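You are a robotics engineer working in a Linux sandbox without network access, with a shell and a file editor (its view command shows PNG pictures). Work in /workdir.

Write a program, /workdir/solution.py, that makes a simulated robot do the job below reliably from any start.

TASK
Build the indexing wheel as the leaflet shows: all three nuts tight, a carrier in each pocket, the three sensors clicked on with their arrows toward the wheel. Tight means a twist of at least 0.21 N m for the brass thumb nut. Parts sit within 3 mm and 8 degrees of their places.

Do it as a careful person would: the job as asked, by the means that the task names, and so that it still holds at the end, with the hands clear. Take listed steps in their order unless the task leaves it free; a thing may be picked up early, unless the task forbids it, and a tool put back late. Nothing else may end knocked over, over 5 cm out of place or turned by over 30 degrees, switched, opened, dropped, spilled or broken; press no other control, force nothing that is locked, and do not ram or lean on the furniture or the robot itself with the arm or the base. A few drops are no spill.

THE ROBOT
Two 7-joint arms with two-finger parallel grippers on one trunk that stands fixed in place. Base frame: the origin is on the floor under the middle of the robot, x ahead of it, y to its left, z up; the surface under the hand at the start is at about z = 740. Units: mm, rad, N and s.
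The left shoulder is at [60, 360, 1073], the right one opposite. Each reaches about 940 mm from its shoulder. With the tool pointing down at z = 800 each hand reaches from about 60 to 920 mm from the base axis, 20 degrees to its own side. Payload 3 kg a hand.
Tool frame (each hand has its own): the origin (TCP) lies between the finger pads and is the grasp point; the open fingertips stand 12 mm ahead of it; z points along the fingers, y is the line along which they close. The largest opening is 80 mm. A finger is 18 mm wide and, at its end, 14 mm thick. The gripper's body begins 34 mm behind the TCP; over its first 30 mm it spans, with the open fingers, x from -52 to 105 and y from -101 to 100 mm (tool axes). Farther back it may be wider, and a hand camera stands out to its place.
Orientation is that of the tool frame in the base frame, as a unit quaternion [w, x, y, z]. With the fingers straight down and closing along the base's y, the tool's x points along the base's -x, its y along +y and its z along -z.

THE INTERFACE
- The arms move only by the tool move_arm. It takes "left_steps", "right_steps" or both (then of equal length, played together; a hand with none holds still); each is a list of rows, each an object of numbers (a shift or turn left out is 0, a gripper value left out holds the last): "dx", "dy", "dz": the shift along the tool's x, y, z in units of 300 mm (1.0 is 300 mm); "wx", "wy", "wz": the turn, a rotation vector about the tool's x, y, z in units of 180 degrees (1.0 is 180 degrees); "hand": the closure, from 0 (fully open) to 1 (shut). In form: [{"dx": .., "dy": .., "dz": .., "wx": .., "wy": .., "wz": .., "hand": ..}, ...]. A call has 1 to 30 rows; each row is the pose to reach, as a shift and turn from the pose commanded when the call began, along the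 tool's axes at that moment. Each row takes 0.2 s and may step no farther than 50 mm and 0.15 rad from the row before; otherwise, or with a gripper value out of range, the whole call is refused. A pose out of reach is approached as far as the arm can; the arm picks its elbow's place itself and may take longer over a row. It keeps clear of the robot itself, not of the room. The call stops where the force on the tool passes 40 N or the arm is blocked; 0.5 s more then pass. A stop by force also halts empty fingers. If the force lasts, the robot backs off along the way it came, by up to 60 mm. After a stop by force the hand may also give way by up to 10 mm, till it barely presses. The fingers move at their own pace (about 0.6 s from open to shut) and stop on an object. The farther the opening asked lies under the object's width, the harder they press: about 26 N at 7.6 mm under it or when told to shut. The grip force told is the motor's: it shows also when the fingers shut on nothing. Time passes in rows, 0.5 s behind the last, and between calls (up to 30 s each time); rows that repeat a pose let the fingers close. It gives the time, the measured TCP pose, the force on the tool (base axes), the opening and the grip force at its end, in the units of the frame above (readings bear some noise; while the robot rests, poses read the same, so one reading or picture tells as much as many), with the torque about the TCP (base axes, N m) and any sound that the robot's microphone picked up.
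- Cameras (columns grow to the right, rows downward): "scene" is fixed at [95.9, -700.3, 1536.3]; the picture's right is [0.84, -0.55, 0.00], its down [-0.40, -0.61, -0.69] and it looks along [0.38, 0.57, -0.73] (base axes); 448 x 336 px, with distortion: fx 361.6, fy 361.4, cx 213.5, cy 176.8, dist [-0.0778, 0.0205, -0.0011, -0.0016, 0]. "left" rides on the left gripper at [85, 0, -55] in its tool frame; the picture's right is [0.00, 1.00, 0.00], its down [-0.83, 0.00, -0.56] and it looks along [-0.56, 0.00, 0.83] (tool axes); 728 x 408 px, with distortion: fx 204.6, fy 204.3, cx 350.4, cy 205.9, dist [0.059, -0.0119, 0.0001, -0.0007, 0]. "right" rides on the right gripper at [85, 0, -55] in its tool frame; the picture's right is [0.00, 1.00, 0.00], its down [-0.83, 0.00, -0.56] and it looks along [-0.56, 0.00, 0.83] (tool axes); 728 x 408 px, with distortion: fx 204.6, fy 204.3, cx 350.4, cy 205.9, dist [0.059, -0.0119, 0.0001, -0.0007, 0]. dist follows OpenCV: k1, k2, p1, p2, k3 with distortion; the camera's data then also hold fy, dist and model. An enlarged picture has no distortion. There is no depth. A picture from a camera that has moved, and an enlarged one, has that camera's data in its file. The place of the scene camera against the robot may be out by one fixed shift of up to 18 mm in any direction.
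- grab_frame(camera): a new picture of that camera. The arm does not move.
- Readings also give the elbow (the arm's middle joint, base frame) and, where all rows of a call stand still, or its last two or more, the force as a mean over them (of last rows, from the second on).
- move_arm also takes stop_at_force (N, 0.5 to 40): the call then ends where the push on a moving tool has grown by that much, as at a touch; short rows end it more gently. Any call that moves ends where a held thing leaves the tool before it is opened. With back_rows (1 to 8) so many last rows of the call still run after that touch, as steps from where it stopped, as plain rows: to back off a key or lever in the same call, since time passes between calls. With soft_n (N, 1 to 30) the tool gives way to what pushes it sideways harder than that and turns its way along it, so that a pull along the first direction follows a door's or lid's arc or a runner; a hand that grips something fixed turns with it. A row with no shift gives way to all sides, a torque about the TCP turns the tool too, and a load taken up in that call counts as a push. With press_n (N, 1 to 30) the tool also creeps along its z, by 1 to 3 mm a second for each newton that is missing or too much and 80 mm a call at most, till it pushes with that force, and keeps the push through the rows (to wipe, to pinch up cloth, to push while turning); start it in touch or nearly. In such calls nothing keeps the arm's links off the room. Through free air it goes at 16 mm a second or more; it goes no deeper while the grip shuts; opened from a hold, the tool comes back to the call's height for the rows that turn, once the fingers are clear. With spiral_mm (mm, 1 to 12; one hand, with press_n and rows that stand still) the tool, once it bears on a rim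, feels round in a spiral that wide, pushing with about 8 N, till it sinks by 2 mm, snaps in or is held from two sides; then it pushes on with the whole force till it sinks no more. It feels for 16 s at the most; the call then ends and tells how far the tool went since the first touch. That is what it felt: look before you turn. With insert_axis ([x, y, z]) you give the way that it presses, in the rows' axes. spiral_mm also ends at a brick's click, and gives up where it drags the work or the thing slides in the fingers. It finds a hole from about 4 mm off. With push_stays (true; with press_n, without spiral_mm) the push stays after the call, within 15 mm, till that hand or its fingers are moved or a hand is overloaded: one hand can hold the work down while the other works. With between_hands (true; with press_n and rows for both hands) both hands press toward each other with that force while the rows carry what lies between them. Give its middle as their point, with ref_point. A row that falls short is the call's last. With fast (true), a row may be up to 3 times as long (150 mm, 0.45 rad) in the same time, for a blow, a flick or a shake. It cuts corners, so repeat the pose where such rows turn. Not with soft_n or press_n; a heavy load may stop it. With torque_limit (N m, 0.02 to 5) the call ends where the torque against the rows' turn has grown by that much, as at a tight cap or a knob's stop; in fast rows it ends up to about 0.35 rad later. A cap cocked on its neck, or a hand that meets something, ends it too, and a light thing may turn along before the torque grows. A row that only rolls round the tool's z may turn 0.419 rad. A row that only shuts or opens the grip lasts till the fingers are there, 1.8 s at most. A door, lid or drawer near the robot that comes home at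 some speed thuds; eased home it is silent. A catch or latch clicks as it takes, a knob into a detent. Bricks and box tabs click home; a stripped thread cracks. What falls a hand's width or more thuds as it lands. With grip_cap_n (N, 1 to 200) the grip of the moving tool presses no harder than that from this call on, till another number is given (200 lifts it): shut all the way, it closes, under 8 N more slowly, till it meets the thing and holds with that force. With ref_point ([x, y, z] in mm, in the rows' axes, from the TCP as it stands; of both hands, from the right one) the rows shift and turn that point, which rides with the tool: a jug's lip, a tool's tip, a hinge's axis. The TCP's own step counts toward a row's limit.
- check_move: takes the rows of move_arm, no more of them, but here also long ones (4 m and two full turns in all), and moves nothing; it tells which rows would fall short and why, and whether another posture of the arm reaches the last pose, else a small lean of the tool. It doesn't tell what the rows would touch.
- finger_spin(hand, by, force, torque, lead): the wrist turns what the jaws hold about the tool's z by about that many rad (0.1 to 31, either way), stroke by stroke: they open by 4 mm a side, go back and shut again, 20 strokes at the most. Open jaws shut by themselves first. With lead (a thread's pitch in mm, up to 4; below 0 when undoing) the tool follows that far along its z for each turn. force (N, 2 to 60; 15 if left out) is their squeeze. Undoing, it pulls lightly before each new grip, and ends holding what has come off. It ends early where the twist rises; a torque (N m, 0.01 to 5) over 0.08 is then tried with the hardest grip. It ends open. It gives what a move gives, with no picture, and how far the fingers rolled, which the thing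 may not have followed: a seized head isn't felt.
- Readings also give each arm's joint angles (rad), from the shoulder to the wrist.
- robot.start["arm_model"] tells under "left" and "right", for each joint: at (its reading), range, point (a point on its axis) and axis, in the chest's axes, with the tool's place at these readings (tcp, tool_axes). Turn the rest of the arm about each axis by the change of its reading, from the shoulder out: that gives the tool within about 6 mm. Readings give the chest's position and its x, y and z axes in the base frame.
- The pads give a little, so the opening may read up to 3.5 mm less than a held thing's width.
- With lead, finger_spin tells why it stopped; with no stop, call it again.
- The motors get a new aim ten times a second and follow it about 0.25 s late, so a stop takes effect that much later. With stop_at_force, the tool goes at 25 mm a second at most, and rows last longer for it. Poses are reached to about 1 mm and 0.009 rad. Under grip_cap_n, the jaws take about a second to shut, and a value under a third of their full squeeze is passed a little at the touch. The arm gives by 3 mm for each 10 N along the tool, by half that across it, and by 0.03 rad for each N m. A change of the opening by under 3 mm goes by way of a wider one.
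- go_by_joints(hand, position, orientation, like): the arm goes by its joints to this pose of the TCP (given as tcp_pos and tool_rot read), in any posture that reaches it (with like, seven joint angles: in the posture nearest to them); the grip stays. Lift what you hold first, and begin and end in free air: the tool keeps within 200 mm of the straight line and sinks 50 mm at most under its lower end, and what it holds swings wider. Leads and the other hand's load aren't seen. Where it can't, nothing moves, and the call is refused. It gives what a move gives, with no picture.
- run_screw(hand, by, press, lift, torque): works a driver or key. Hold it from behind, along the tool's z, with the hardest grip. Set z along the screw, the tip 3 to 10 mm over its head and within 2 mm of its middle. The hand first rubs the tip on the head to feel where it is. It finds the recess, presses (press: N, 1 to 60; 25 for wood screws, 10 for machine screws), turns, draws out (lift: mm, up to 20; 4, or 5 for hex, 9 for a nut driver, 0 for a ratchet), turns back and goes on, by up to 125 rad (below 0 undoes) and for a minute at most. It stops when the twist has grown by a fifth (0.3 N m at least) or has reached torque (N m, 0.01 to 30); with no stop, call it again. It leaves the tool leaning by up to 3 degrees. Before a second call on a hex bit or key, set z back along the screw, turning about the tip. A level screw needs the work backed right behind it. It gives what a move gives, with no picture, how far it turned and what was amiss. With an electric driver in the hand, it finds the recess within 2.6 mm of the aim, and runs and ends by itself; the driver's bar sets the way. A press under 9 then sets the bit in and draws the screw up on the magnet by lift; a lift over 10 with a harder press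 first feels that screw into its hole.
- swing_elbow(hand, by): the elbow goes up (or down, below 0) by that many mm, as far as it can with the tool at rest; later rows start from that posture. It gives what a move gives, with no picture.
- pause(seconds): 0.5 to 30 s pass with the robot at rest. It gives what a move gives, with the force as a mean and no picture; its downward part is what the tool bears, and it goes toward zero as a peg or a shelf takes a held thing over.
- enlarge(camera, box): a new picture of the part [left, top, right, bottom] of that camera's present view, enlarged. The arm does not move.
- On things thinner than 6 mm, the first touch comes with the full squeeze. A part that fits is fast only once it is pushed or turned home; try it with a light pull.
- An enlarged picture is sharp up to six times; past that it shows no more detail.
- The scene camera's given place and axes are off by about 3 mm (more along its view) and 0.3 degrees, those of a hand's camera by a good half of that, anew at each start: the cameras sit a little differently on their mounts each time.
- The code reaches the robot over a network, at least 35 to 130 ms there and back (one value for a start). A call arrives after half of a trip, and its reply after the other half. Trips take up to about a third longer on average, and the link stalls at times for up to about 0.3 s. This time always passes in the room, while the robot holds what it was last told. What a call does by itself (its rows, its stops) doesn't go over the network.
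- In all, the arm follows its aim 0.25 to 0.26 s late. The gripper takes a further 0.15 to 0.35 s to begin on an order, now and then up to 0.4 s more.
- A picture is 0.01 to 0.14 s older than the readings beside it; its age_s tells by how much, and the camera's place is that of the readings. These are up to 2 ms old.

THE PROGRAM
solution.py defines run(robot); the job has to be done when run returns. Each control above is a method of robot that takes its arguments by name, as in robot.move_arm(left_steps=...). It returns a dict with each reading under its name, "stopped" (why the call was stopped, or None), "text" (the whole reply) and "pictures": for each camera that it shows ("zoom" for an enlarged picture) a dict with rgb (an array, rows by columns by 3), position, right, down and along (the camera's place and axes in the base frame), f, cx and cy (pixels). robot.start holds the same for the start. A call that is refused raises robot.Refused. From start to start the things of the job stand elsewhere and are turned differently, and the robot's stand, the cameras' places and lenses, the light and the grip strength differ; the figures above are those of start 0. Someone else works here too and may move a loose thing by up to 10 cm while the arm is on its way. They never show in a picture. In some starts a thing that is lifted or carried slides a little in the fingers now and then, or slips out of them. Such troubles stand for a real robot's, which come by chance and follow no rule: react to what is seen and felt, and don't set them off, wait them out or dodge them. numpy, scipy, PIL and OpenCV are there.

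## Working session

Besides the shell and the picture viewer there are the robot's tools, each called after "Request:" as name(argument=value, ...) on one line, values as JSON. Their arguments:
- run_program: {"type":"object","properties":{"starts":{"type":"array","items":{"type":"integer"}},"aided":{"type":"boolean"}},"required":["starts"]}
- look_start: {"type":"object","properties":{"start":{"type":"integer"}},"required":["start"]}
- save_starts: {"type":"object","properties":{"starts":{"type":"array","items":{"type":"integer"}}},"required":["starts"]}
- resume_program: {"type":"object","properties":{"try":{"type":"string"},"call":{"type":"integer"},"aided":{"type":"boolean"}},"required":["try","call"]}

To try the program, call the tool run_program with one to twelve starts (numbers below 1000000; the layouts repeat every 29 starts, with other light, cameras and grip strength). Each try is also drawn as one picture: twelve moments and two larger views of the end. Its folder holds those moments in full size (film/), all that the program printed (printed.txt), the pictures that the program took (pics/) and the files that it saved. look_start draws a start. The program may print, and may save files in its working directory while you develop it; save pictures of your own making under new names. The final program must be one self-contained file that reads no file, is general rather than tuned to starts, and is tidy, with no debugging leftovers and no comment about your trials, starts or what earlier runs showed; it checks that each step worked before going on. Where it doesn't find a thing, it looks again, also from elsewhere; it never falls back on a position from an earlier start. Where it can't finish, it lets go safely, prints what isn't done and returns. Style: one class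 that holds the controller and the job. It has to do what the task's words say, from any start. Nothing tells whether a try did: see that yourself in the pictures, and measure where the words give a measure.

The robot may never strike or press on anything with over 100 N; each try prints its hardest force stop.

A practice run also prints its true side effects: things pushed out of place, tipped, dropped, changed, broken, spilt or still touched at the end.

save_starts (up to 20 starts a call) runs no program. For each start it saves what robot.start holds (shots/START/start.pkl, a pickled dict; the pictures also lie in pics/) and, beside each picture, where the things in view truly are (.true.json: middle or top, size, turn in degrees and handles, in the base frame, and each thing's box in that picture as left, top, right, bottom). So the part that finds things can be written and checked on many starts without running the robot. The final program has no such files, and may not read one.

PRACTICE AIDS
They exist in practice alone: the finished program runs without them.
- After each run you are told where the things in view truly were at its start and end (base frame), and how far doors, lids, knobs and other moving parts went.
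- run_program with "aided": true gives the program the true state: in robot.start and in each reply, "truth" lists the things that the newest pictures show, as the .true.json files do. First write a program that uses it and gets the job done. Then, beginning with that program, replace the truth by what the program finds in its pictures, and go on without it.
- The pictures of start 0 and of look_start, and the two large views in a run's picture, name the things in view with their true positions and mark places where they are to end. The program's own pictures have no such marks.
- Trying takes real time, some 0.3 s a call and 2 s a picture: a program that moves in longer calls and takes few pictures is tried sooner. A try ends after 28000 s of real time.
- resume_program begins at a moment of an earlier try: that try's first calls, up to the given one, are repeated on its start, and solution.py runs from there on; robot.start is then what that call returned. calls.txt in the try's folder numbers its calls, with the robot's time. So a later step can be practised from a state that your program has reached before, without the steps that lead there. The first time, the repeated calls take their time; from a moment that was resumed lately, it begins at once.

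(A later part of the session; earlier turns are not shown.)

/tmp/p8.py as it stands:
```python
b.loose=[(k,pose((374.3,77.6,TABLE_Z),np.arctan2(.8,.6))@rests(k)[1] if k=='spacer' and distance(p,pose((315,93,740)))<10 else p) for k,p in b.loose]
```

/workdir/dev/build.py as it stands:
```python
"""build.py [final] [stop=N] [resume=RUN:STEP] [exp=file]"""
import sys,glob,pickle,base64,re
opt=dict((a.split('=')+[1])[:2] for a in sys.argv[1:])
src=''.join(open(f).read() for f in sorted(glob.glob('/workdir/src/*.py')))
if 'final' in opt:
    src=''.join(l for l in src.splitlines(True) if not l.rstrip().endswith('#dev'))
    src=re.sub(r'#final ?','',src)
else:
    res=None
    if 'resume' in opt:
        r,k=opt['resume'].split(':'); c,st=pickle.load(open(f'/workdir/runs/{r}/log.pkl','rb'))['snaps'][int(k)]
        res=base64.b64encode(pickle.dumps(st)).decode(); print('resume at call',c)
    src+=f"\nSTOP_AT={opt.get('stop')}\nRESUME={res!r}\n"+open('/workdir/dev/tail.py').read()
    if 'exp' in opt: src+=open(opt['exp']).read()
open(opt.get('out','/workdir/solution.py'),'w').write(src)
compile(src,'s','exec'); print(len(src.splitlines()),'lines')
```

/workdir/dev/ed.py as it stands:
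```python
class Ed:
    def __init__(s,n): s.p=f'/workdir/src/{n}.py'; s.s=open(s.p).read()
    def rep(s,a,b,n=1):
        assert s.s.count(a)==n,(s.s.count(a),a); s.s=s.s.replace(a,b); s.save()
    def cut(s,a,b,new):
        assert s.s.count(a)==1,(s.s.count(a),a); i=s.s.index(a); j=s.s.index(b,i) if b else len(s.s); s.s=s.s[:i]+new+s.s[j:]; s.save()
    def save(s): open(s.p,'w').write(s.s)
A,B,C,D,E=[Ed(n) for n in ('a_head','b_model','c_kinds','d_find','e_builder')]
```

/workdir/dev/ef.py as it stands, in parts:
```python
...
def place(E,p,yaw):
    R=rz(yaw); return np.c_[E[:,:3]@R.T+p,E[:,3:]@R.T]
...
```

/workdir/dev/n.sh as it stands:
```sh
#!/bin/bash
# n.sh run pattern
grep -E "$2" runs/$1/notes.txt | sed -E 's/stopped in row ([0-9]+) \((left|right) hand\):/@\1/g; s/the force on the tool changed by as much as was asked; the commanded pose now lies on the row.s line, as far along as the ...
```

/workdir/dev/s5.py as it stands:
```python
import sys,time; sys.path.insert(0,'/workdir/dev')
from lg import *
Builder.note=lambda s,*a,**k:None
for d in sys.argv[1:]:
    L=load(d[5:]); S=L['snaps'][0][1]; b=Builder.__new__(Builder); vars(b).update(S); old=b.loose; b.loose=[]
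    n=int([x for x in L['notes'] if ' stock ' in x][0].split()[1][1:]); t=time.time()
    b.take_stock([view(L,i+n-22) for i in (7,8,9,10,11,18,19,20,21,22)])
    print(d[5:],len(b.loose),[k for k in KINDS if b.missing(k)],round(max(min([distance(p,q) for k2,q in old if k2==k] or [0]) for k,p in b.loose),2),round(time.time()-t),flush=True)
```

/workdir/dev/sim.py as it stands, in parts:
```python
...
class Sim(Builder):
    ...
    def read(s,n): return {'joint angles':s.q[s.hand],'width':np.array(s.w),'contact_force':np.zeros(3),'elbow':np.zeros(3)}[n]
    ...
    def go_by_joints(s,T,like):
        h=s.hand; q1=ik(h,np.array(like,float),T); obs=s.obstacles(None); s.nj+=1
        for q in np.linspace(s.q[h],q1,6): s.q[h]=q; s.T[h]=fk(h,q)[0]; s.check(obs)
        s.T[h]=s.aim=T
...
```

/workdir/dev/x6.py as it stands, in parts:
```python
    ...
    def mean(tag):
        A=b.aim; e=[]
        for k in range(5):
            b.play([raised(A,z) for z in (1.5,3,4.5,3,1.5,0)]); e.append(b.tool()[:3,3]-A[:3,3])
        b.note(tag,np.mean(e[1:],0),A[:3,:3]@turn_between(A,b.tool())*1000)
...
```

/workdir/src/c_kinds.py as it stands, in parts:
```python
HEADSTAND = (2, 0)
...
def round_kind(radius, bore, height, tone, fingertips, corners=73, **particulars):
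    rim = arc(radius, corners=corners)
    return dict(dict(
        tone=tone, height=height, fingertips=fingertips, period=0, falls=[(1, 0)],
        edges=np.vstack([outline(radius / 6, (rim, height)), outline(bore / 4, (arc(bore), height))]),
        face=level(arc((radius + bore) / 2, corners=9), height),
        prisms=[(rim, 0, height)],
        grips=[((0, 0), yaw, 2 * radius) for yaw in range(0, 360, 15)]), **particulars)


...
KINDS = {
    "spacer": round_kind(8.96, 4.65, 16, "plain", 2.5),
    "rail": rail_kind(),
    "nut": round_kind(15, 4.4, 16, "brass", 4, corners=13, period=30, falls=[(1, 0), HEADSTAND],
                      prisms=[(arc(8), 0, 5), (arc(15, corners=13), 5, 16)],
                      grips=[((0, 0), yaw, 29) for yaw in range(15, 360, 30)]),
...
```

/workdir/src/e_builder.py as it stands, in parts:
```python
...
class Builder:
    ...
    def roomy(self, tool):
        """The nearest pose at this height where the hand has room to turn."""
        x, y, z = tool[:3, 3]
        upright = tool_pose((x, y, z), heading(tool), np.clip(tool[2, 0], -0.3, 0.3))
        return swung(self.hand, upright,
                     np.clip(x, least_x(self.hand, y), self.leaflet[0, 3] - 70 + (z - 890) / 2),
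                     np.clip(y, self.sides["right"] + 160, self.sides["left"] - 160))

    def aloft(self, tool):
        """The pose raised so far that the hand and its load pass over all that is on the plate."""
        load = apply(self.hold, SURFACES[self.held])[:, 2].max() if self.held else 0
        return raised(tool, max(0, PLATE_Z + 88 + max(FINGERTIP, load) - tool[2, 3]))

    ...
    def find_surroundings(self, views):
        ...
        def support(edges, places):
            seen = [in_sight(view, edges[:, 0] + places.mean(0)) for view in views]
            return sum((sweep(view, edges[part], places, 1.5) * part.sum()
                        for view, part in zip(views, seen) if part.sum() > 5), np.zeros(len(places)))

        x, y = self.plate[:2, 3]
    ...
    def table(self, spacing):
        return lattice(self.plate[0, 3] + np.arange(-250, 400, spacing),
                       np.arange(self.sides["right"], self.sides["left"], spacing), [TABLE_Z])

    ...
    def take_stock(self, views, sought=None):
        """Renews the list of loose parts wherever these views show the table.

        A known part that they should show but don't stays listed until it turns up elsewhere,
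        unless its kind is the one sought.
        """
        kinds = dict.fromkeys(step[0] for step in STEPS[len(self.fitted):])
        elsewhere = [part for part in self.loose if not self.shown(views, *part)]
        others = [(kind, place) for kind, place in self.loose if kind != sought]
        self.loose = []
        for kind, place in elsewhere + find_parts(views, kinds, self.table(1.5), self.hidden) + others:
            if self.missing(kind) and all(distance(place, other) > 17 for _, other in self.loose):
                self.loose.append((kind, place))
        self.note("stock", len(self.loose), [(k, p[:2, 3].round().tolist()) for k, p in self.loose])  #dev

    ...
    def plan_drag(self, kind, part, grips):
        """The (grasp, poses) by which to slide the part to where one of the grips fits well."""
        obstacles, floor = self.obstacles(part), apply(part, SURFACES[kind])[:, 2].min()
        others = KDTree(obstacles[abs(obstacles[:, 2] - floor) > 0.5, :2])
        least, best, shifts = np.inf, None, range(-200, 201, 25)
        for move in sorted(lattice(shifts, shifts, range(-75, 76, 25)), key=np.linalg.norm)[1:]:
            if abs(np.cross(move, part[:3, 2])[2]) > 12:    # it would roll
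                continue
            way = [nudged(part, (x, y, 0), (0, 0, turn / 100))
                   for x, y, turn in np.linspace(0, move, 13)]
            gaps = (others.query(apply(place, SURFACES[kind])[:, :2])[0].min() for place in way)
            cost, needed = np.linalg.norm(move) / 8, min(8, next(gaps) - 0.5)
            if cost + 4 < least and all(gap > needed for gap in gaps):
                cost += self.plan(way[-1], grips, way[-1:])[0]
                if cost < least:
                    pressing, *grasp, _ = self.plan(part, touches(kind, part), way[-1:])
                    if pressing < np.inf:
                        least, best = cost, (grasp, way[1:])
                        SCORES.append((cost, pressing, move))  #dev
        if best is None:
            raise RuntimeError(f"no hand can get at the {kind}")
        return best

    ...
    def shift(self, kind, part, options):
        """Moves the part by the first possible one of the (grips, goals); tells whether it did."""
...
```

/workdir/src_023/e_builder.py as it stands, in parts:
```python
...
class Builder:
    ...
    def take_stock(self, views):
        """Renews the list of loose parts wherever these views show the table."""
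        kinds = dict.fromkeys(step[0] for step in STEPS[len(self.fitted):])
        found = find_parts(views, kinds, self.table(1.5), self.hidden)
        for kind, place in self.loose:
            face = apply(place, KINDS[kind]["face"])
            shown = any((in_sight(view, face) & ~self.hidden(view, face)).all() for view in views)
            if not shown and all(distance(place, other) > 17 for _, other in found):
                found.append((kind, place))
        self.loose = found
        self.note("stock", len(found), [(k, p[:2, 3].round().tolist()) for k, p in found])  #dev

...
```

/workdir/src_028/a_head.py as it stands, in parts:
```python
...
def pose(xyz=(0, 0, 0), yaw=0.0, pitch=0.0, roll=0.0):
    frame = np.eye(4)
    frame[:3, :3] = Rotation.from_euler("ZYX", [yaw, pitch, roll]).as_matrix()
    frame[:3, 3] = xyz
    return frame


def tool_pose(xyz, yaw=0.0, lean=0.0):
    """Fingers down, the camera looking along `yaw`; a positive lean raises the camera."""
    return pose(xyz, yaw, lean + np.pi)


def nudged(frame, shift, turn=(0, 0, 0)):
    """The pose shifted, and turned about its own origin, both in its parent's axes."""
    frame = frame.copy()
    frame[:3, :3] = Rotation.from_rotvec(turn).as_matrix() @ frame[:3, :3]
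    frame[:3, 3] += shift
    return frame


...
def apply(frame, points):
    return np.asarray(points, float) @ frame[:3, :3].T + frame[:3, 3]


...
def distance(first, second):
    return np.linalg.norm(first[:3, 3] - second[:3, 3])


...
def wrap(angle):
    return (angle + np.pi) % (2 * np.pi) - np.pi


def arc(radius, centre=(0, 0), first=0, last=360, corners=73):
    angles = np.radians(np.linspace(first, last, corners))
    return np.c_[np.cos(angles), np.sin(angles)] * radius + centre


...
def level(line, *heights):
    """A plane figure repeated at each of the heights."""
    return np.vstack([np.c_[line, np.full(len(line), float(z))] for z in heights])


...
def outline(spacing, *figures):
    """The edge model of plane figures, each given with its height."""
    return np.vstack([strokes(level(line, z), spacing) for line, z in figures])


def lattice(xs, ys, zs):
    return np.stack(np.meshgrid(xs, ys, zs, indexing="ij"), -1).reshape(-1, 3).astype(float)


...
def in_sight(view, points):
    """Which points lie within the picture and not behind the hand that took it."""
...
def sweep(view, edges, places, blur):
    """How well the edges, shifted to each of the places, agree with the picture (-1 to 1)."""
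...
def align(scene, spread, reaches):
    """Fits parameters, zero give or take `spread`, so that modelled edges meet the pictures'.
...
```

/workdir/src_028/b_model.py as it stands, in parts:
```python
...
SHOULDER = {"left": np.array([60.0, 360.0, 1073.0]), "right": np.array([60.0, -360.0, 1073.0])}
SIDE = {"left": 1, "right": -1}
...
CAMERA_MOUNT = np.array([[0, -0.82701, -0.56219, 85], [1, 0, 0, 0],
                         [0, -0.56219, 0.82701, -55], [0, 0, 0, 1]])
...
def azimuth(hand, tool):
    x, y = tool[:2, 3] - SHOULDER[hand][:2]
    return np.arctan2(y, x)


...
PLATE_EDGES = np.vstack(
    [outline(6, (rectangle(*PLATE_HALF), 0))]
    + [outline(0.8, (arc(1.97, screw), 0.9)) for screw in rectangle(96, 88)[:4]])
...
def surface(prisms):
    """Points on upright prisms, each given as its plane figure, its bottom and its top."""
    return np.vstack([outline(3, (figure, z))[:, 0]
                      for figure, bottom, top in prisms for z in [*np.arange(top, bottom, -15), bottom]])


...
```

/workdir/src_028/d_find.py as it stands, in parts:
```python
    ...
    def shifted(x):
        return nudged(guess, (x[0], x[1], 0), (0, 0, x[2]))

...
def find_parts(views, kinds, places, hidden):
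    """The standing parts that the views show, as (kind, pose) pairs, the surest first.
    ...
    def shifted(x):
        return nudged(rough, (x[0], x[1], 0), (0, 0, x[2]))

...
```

```bash
cd /workdir/dev && python3 - <<'E'
from ed import *
E.rep('''            if abs(np.cross(move, part[:3, 2])[2]) > 12:    # it would roll
                continue
''','')
E.rep('''            if cost + 4 < least and all(gap > needed for gap in gaps):
''','''            rolls = any(abs(np.cross(move, place[:3, 2])[2]) > 12 for place in way)
            if cost + 4 < least and not rolls and all(gap > needed for gap in gaps):
''')
E
cd ..; dev/n.sh 028_start11 '(#[58] | cal )' 170 | grep -v -E 'settle|stock'; for r in runs/028_*; do echo $r $(grep -E 'AGAIN|SPIRAL' $r/notes.txt | awk '{print $4 $5}' | tr '\n' ' '); done
```

```text
c23 v6 #0 cal right [500.3 19.9] 0.22 [ 0.4 -0.02 -1.45] [-0.42 -2.49 1.63] 0.96
c59 v17 #0 cal left [500.1 19.89] -1.30 [-0.78 -0.44 0.83] [-0.68 -0.56 0.62] 0.97
c231 v54 #5 plan rail left 12.56 0.07 3.14
c237 v55 #5 pick rail left [400.7 218.7] [ 0.41 -0.7 ] 0.96
c240 v55 #5 grip 22.50 22 [ 0.5 0.89 -0.7 ]
c242 v56 #5 hold [-0.27 0.69 0.15] [ 1.09 -0.12 1.53] 0.98
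c243 v56 #5 REMARK None heard: thud
c243 v56 #5 DROP rail 5 [400.7 218.7]
c243 v56 #5 TROUBLE the rail slipped out of the fingers [434.8 149.2 888.1]
c263 v59 #5 plan rail left 12.54 -0.30 3.14
c269 v60 #5 pick rail left [413.47 194.54] [ 0.28 -0.09] 0.95
c272 v60 #5 grip 22.40 22 [-0.85 -0.05 -0.9 ]
c274 v61 #5 hold [0.62 0.74 0.04] [ 0.55 -0.88 -3.34] 0.95
c280 v62 #5 replate [0.14 0.29] 0.13 0.77 0.33
c284 v63 #5 hold [-0.12 0.03 0.11] [-2.45 -3.05 -1.36] 0.95
c285 v63 #5 above [ 1.33 -0.18 0.09]
c286 v63 #5 lower [ 1.43 -0.38 19.99] [ 0.7 -0.5 -0.7] @4 TOUCH
c288 v64 #5 hold [-0.02 -0.05 0.01] [1.34 1.57 0.69] 0.96
c288 v64 #5 miss [ 0.39 1.48 19.98] [-2.59 0.66]
c288 v64 #5 AGAIN
c293 v65 #5 replate [ 0.5 -0.08] 0.09 0.76 0.52
c297 v66 #5 hold [ 0.02 0.03 -0.01] [-1.12 -0.49 -0.22] 0.96
c298 v66 #5 above [ 0.02 -0.67 -0.21]
c299 v66 #5 lower [-0.28 -0.77 18.89] [-0.2 0.7 -0.2] @6 TOUCH
c301 v67 #5 hold [-0.01 -0.03 -0.02] [1.95 3.3 0.39] 1.00
c301 v67 #5 miss [ 0.71 -0.28 19.1 ] [ 4.26 -4.14]
c301 v67 #5 AGAIN
c306 v68 #5 replate [0.52 0.2 ] -2.03 0.79 0.72
c310 v69 #5 hold [0.01 0.03 0. ] [-1.77 -1.11 -0.47] 0.93
c311 v69 #5 above [-0.61 -0.77 -0.4 ]
c312 v69 #5 lower [ 0.39 -0.17 19.2 ] [-0.3 0.9 -1. ] @6 TOUCH
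c313 v69 #5 SPIRAL [-0.51 0.33 -4.2 ] [ 0.5 0. -0.2] the left tool went since the first touch: [-0.9, 0.4, -22.4] | @2 it sank and bears again, or is held from two sides
c316 v70 #5 hold [ 0.12 -0.07 -0.19] [ 4.64 17.6 4.2 ] 0.84
c316 v70 #5 miss [-0.94 -0.16 -3.48] [37.13 1.55]
c321 v71 #5 inspect [ 0.47 -0.31] 0.00 0.84
c505 v83 #8 plan ring left 8.08 -1.05 -1.57
c511 v84 #8 pick ring left [386.08 317.33] [0.04 0.21] 0.98
c514 v84 #8 grip 31.70 33.80 [-3.33 -0.83 0.5 ]
c516 v85 #8 hold [-0.41 0.3 0.17] [-3.51 0.92 -0. ] 1.00
c517 v85 #8 REMARK None heard: thud
c517 v85 #8 DROP ring 4 [386.08 317.33]
c517 v85 #8 TROUBLE the ring slipped out of the fingers [500.6 21.6 891.3]
c536 v88 #8 plan ring left 8.34 -1.31 -1.57
c542 v89 #8 pick ring left [425.15 210.99] [0.42 0.21] 0.98
c545 v89 #8 grip 30.70 33.80 [-0.57 1.9 1.4 ]
c547 v90 #8 hold [0.3 0.23 0.03] [ 4.51 -1.22 -0. ] 1.00
c552 v91 #8 replate [-0.61 0.53] -0.12 0.83 0.82
c556 v92 #8 hold [ 0.09 0. -0.06] [0.95 1.28 0. ] 0.96
c557 v92 #8 above [0.42 1. 2.36]
c559 v92 #8 lower [ 0.52 0.7 17.86] [-0.8 1. 0.1] @9 TOUCH
c561 v93 #8 hold [-0.04 0. 0.01] [-0.96 -0.66 0. ] 0.96
c561 v93 #8 miss [ 0.2 0.89 17.96] [-3.63 3.62]
c561 v93 #8 AGAIN
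c566 v94 #8 replate [-0.34 0.73] -0.68 0.85 0.85
c570 v95 #8 hold [ 0.07 0. -0.03] [0.34 1.02 0. ] 0.98
c571 v95 #8 above [-0.49 1.33 0.18]
c573 v95 #8 lower [ 0.11 0.43 18.08] [-0.5 0.4 0.3] @7 TOUCH
c575 v96 #8 hold [-0.01 0. 0.01] [ 0.75 2.65 -0. ] 0.96
c575 v96 #8 miss [ 0.08 0.4 18.18] [-4.4 -0.38]
c575 v96 #8 AGAIN
c580 v97 #8 replate [-0.1 0.67] -1.28 0.84 0.75
c584 v98 #8 hold [ 0.06 0. -0.02] [0.82 1.16 0. ] 0.98
c585 v98 #8 above [-0.56 0.12 0.3 ]
c587 v98 #8 lower [-0.66 0.02 17.8 ] [-0.1 1.9 0. ] @8 TOUCH
c588 v98 #8 SPIRAL [-1.36 0.82 -4.2 ] [0.3 0.1 0.2] the left tool went since the first touch: [-0.8, 1.2, 0.0] | stops so far: 1, the hardest at 40 N | @2 the force on th
c591 v99 #8 hold [ 0.36 -0.03 -0.21] [-1.01 5.06 0. ] 0.74
c591 v99 #8 miss [-0.08 1.02 -3.38] [-16.93 1.69]
c596 v100 #8 inspect [-0.22 0.52] -0.00 0.79
runs/028_start0
runs/028_start11 #5AGAIN #5AGAIN #5SPIRAL #8AGAIN #8AGAIN #8SPIRAL #12SPIRAL #13SPIRAL #15SPIRAL #17SPIRAL #19SPIRAL
runs/028_start13 #14SPIRAL #14AGAIN
runs/028_start18 #7SPIRAL #13SPIRAL #15SPIRAL
runs/028_start2 #13SPIRAL #13AGAIN #15SPIRAL
runs/028_start22 #3SPIRAL #6SPIRAL #13SPIRAL #15SPIRAL
runs/028_start24 #13SPIRAL #13AGAIN #13SPIRAL
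runs/028_start27 #14SPIRAL #15SPIRAL #19SPIRAL
runs/028_start3 #3SPIRAL #9AGAIN #10SPIRAL #13SPIRAL #15SPIRAL #16SPIRAL #19SPIRAL
runs/028_start7 #6SPIRAL #13SPIRAL #14SPIRAL #15SPIRAL
runs/028_start8
runs/028_start9 #13AGAIN #13SPIRAL #14SPIRAL #19SPIRAL
```

```bash
cd /workdir && python3 dev/sim.py v=1 step=1 pre=/tmp/p8.py runs/028_start8 | cut -c1-150; python3 dev/build.py final out=/tmp/final.py; awk 'length>100 {print FILENAME": "FNR": "length}' /tmp/final.py | wc -l;  awk 'length>102 {print FNR": "length": "$0}' /tmp/final.py; python3 -m pyflakes /tmp/final.py 2>&1 | head; python3 - <<'E'
import re,ast
s=open('/tmp/final.py').read(); t=ast.parse(s)
names=[n.name for n in ast.walk(t) if isinstance(n,ast.FunctionDef)]+[x.id for n in t.body if isinstance(n,ast.Assign) for tg in n.targets for x in ast.walk(tg) if isinstance(x,ast.Name)]
for n in names:
    if len(re.findall(r'\b'+n+r'\b',s))<2: print('unused',n)
for f in ast.walk(t):
    if isinstance(f,ast.FunctionDef):
        st={x.id for x in ast.walk(f) if isinstance(x,ast.Name) and isinstance(x.ctx,ast.Store)}|{a.arg for a in f.args.args}
        ld={x.id for x in ast.walk(f) if isinstance(x,ast.Name) and isinstance(x.ctx,ast.Load)}
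        if st-ld-{'_','self'}: print(f.name,st-ld-{'_','self'})
E
grep -n -B3 -A2 'def match_stray' /tmp/final.py; grep -n -i -E 'dev|note|score' /tmp/final.py | grep -v -E 'score' | head
```

```text
Stopped: no spacer is to be seen. Not done: spacer, rail, rail, nut, nut, ring, wheel, wheel, collar, nut, carrier, carrier, carrier, carrier, sensor,
028_start8 0 3 7s rows 204 calls 40 gbj 2
      #1 TROUBLE no hand can get at the spacer [548.5  85.  889.9]
      #3 GAVEUP Traceback (most recent call last):|  File "<string>", line 1533, in build|  File "<string>", line 1516, in complete|LookupError: no sp
1509 lines
21
389: 105:                       for figure, bottom, top in prisms for z in [*np.arange(top, bottom, -15), bottom]])
642: 103:     """Above 0 if the views show the arrow where this pose has it, below 0 if they should but don't."""
1096: 103:         for kind, place in elsewhere + find_parts(views, kinds, self.table(1.5), self.hidden) + others:
1153: 104:         places = np.vstack([self.table(2), apply(self.plate, lattice(*[range(-106, 107, 2)] * 2, [0]))])
1168: 103:                 if HEADSTAND in KINDS[kind]["falls"] and all(distance(part, old) > 8 for old in known):
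python3.13: No module named pyflakes
unused __init__
750-    return spots[:4]
751-
752-
753:def match_stray(views, kind, spot):
754-    """How well a part near the spot fits, any way up (0 to 1), and at which pose."""
755-    options, shifts = [], np.arange(-9, 10, 1.5)
1264:        """Grips the part, and notes how the camera sees it sit while it hasn't yet been moved."""
```

```bash
cd /workdir && (python3 dev/sim.py runs/026_* > /tmp/s1.txt & python3 dev/sim.py drop=.3 runs/023_start1[4-9] runs/018_start{12,20,26} > /tmp/s2.txt; wait); cut -c1-170 /tmp/s1.txt /tmp/s2.txt
```

```text
026_start29 0 20 11s rows 2185 calls 404 gbj 16
026_start30 0 20 7s rows 1846 calls 359 gbj 16
026_start33 0 20 8s rows 2070 calls 402 gbj 14
026_start34 0 20 10s rows 1920 calls 389 gbj 10
026_start35 0 20 19s rows 2064 calls 394 gbj 15
      #5 DRAG rail 13.63 4.96 [  0. -50.  50.] right lean -0.00 [0. 0.]
026_start39 0 20 15s rows 2207 calls 430 gbj 14
      #5 DRAG rail 11.85 5.74 [-25. -25.   0.] right lean -0.00 [0. 0.]
026_start44 0 20 10s rows 2086 calls 397 gbj 15
026_start46 0 20 9s rows 2299 calls 435 gbj 18
026_start48 0 20 16s rows 1936 calls 381 gbj 12
    ! elbow -0.78 3 l ['pick', 'pick', 'grip'] [390.0, 464.0, 754.0]
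      #5 DRAG rail 31.64 9.50 [  0. -75. -75.] right lean 0.15 [0. 0.]
026_start50 0 20 7s rows 1895 calls 377 gbj 12
    ! elbow -15.19 11 l ['pick', 'pick', 'grip'] [335.0, 471.0, 754.0]
026_start54 0 20 7s rows 1925 calls 380 gbj 11
026_start57 0 20 10s rows 1924 calls 385 gbj 14
    ! elbow -2.92 3 l ['shift', 'pick', 'pick', 'grip'] [330.0, 454.0, 757.0]
023_start14 0 20 38s rows 6145 calls 955 gbj 72
    ! gap 0.4 5 l ['pick', 'reach', 'reach', 'feel'] [573.0, 182.0, 765.0]
Stopped: no sensor is to be seen. Not done: sensor, scanner
023_start15 0 18 39s rows 4549 calls 721 gbj 36
      #18 TROUBLE no hand can get at the sensor [ 628.94 -178.02  885.7 ]
      #18 GAVEUP Traceback (most recent call last):|  File "<string>", line 1533, in build|  File "<string>", line 1516, in complete|LookupError: no sensor is to be seen|
023_start16 0 20 39s rows 6256 calls 983 gbj 52
    ! gap 0.26 12 r ['shift', 'set_down', 'set_down', 'feel'] [543.0, -349.0, 764.0]
      #3 DRAG spacer 11.53 7.04 [ 25. -25.  25.] left lean -0.00 [-23.96  -0.  ]
023_start17 0 20 27s rows 5588 calls 926 gbj 51
023_start18 0 20 50s rows 6156 calls 893 gbj 61
      #3 DRAG spacer 11.83 7.23 [-50. -25.   0.] right lean -0.00 [-23.96   0.  ]
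023_start19 0 20 39s rows 6414 calls 926 gbj 49
    ! elbow -0.83 3 l ['pick', 'pick', 'grip'] [390.0, 464.0, 754.0]
      #5 DRAG rail 36.12 9.16 [   0. -100.  -75.] right lean 0.15 [0. 0.]
018_start12 0 20 33s rows 5874 calls 874 gbj 64
018_start20 0 20 17s rows 3797 calls 597 gbj 33
018_start26 0 20 27s rows 5889 calls 897 gbj 54
    ! elbow -20.66 7 l ['pick', 'pick', 'grip'] [329.0, 480.0, 756.0]
    ! gap 0.0 1 r ['shift', 'set_down', 'set_down', 'feel'] [495.0, -310.0, 752.0]
```

```bash
cd /workdir/dev && python3 - <<'E'
from ed import *
E.rep('''            rolls = any(abs(np.cross(move, place[:3, 2])[2]) > 12 for place in way)
''','''            rolls = KINDS[kind]["period"] < 90 and abs(np.cross(move, part[:3, 2])[2]) > 12
''')
E
cd ..; python3 dev/sim.py v=1 step=1 pre=/tmp/p8.py runs/028_start8 | cut -c1-150;  python3 dev/sim.py drop=.3 runs/023_start15 | cut -c1-170; python3 dev/build.py final out=/tmp/final.py; awk 'length>100 {print FNR": "length": "$0}' /tmp/final.py
```

```text
028_start8 0 20 14s rows 2251 calls 420 gbj 12
    ! gap 0.0 1 l ['right', 'drag'] [325.0, 33.0, 767.0]
      #1 DRAG spacer 24.16 18.66 [-50. -50.  50.] left lean -0.00 [-23.96   0.  ]
      #1 EXAMINE spacer [320.64  29.12 740.  ] 4 [320.64  29.12 740.  ] ((24.16268671718626), (18.65522038719518), array([-50., -50.,  50.]))
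      #1 SHIFT spacer 8.61 left lean -0.00 -0.00 [528.59 365.14 748.83] 0.00
      #1 EXAMINE spacer [535.   369.93 740.  ] 4 [535.   369.93 740.  ] ((24.16268671718626), (18.65522038719518), array([-50., -50.,  50.]))
      #1 SHIFT spacer 13.07 left lean -0.52 0.78 [535.96 370.03 744.06] 0.99
Stopped: no sensor is to be seen. Not done: sensor, scanner
023_start15 0 18 76s rows 4549 calls 721 gbj 36
      #18 TROUBLE no hand can get at the sensor [ 628.94 -178.02  885.7 ]
      #18 GAVEUP Traceback (most recent call last):|  File "<string>", line 1533, in build|  File "<string>", line 1516, in complete|LookupError: no sensor is to be seen|
1509 lines
372: 101: LEAFLET_SHEET = pose((0, 0, 5), pitch=-np.pi / 3) @ pose((150, 0, 0))    # from its foot's front edge
389: 105:                       for figure, bottom, top in prisms for z in [*np.arange(top, bottom, -15), bottom]])
407: 101:     columns = [level(arc(100, shoulder[:2], corners=41), *heights) for shoulder in SHOULDER.values()]
441: 102:         edges=np.vstack([outline(radius / 6, (rim, height)), outline(bore / 4, (arc(bore), height))]),
525: 101:     """The part's pose, turned as `frame`, when it rests on z = 0 with its middle over the origin."""
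642: 103:     """Above 0 if the views show the arrow where this pose has it, below 0 if they should but don't."""
776: 102:     x, share = align(lambda x: [(view, apply(shifted(x), PLATE_EDGES))], (2, 2, 0.02), (4, 3, 2, 1.5))
781: 101:     """The held part's pose in the tool's frame, allowing for a slide, and the share of edges met."""
790: 102:         x, share = align(lambda x: [(view, apply(view["tool"] @ nudged(start, x[:3], x[3:]), edges))],
959: 102:         self.go_by_joints(tool_pose((660, SIDE[self.hand] * 350, 1220)), (0, 0.14, 0, 1.5, 0, 1.5, 0))
1021: 101:         """Measures the plate's pose, and the camera's seat and colour cast, from views all round."""
1030: 101:             return nudged(self.plate, (*x[:2], 0), (0, 0, x[2])), nudged(CAMERA_MOUNT, x[3:6], x[6:])
1062: 101:                         for view, part in zip(views, seen) if part.sum() > 5), np.zeros(len(places)))
1096: 103:         for kind, place in elsewhere + find_parts(views, kinds, self.table(1.5), self.hidden) + others:
1129: 101:             tools = [self.roomy(self.aloft(tool_pose(spot, yaw) @ pose((60, 0, 0)))) for yaw in yaws]
1153: 104:         places = np.vstack([self.table(2), apply(self.plate, lattice(*[range(-106, 107, 2)] * 2, [0]))])
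1168: 103:                 if HEADSTAND in KINDS[kind]["falls"] and all(distance(part, old) > 8 for old in known):
1222: 101:         """Those of the places from which the move `onward(place)`, as (grips, goals), is easiest."""
1353: 101:         if not self.shift(kind, part, itertools.chain(map(tipping, spots), map(laying, spots[::3]))):
1357: 101:         """Feels the held part down to the goal from `clear` mm over it; tells whether it went on."""
1412: 101:         yaw += flat * round(wrap(azimuth(self.hand, self.aim) + np.pi * (2 - side) / 4 - yaw) / flat)
```

```bash
cd /workdir/dev && python3 - <<'E'
from ed import *
B.rep("""LEAFLET_SHEET = pose((0, 0, 5), pitch=-np.pi / 3) @ pose((150, 0, 0))    # from its foot's front edge""","""LEAFLET_SHEET = pose((0, 0, 5), pitch=-np.pi / 3) @ pose((150, 0, 0))    # from its stand's front""")
B.rep("""    return np.vstack([outline(3, (figure, z))[:, 0]
                      for figure, bottom, top in prisms for z in [*np.arange(top, bottom, -15), bottom]])""","""    return np.vstack([outline(3, (figure, z))[:, 0] for figure, bottom, top in prisms
                      for z in [*np.arange(top, bottom, -15), bottom]])""")
B.rep("""    columns = [level(arc(100, shoulder[:2], corners=41), *heights) for shoulder in SHOULDER.values()]""","""    columns = [level(arc(100, SHOULDER[hand][:2], corners=41), *heights) for hand in SIDE]""")
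C.rep("""    rim = arc(radius, corners=corners)
""","""    rim, hole = arc(radius, corners=corners), arc(bore)
""")
C.rep("outline(bore / 4, (arc(bore), height))","outline(bore / 4, (hole, height))")
C.rep("""The part's pose, turned as `frame`, when it rests on z = 0 with its middle over the origin.""","""The part's pose, turned as `frame`, at rest on z = 0 with its middle over the origin.""")
D.rep("""Above 0 if the views show the arrow where this pose has it, below 0 if they should but don't.""","""Above 0 if the views show the arrow where this pose has it, below 0 if they lack it.""")
D.rep("""    x, share = align(lambda x: [(view, apply(shifted(x), PLATE_EDGES))], (2, 2, 0.02), (4, 3, 2, 1.5))""","""    x, share = align(lambda x: [(view, apply(shifted(x), PLATE_EDGES))],
                     (2, 2, 0.02), (4, 3, 2, 1.5))""")
D.rep("""The held part's pose in the tool's frame, allowing for a slide, and the share of edges met.""","""The held part's pose in the tool's frame, even after a slide, and the share of edges met.""")
D.rep("""        x, share = align(lambda x: [(view, apply(view["tool"] @ nudged(start, x[:3], x[3:]), edges))],
                         spread, reaches)""","""        x, share = align(
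            lambda x: [(view, apply(view["tool"] @ nudged(start, x[:3], x[3:]), edges))],
            spread, reaches)""")
E.rep("""        self.go_by_joints(tool_pose((660, SIDE[self.hand] * 350, 1220)), (0, 0.14, 0, 1.5, 0, 1.5, 0))""","""        self.go_by_joints(tool_pose((660, SIDE[self.hand] * 350, 1220)),
                          like=(0, 0.14, 0, 1.5, 0, 1.5, 0))""")
E.rep("""Measures the plate's pose, and the camera's seat and colour cast, from views all round.""","""Measures the plate's pose, and the camera's seat and colour cast, from all round.""")
E.rep("""            return nudged(self.plate, (*x[:2], 0), (0, 0, x[2])), nudged(CAMERA_MOUNT, x[3:6], x[6:])""","""            return (nudged(self.plate, (*x[:2], 0), (0, 0, x[2])),
                    nudged(CAMERA_MOUNT, x[3:6], x[6:]))""")
E.rep("""            seen = [in_sight(view, edges[:, 0] + places.mean(0)) for view in views]
            return sum((sweep(view, edges[part], places, 1.5) * part.sum()
                        for view, part in zip(views, seen) if part.sum() > 5), np.zeros(len(places)))
""","""            total = np.zeros(len(places))
            for view in views:
                seen = in_sight(view, edges[:, 0] + places.mean(0))
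                if seen.sum() > 5:
                    total += sweep(view, edges[seen], places, 1.5) * seen.sum()
            return total
""")
E.rep("""        others = [(kind, place) for kind, place in self.loose if kind != sought]
        self.loose = []
        for kind, place in elsewhere + find_parts(views, kinds, self.table(1.5), self.hidden) + others:
""","""        found = find_parts(views, kinds, self.table(1.5), self.hidden)
        others = [(kind, place) for kind, place in self.loose if kind != sought]
        self.loose = []
        for kind, place in elsewhere + found + others:
""")
E.rep("""            tools = [self.roomy(self.aloft(tool_pose(spot, yaw) @ pose((60, 0, 0)))) for yaw in yaws]
            options[hand] = [tool for tool in tools
""","""            tools = [self.aloft(tool_pose(spot, yaw) @ pose((60, 0, 0))) for yaw in yaws]
            options[hand] = [tool for tool in map(self.roomy, tools)
""")
E.rep("""        places = np.vstack([self.table(2), apply(self.plate, lattice(*[range(-106, 107, 2)] * 2, [0]))])
""","""        across = range(-106, 107, 2)
        places = np.vstack([self.table(2), apply(self.plate, lattice(across, across, [0]))])
""")
E.rep("""                if HEADSTAND in KINDS[kind]["falls"] and all(distance(part, old) > 8 for old in known):
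""","""                moved = all(distance(part, old) > 8 for old in known)
                if moved and HEADSTAND in KINDS[kind]["falls"]:
""")
E.rep("""Those of the places from which the move `onward(place)`, as (grips, goals), is easiest.""","""The places from which the move `onward(place)`, given as (grips, goals), is easiest.""")
E.rep("""        if not self.shift(kind, part, itertools.chain(map(tipping, spots), map(laying, spots[::3]))):
""","""        options = itertools.chain(map(tipping, spots), map(laying, spots[::3]))
        if not self.shift(kind, part, options):
""")
E.rep("""Feels the held part down to the goal from `clear` mm over it; tells whether it went on.""","""Feels the held part down to the goal from `clear` mm over it; tells if it went on.""")
E.rep("""        yaw += flat * round(wrap(azimuth(self.hand, self.aim) + np.pi * (2 - side) / 4 - yaw) / flat)
""","""        unwound = azimuth(self.hand, self.aim) + np.pi * (2 - side) / 4
        yaw += flat * round(wrap(unwound - yaw) / flat)
""")
E
cd ..; python3 dev/build.py final out=/tmp/final.py; awk 'length>100 {print FNR": "length": "$0}' /tmp/final.py; python3 dev/sim.py runs/026_start29 runs/026_start39 | cut -c1-150; python3 dev/s5.py runs/028_start0 | cut -c1-200; python3 dev/build.py; cp -r src src_029
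```

```text
1521 lines
026_start29 0 20 11s rows 2185 calls 404 gbj 16
026_start39 0 20 13s rows 2207 calls 430 gbj 14
      #5 DRAG rail 11.85 5.74 [-25. -25.   0.] right lean -0.00 [0. 0.]
028_start0 20 [] 0.0 42
1602 lines
```

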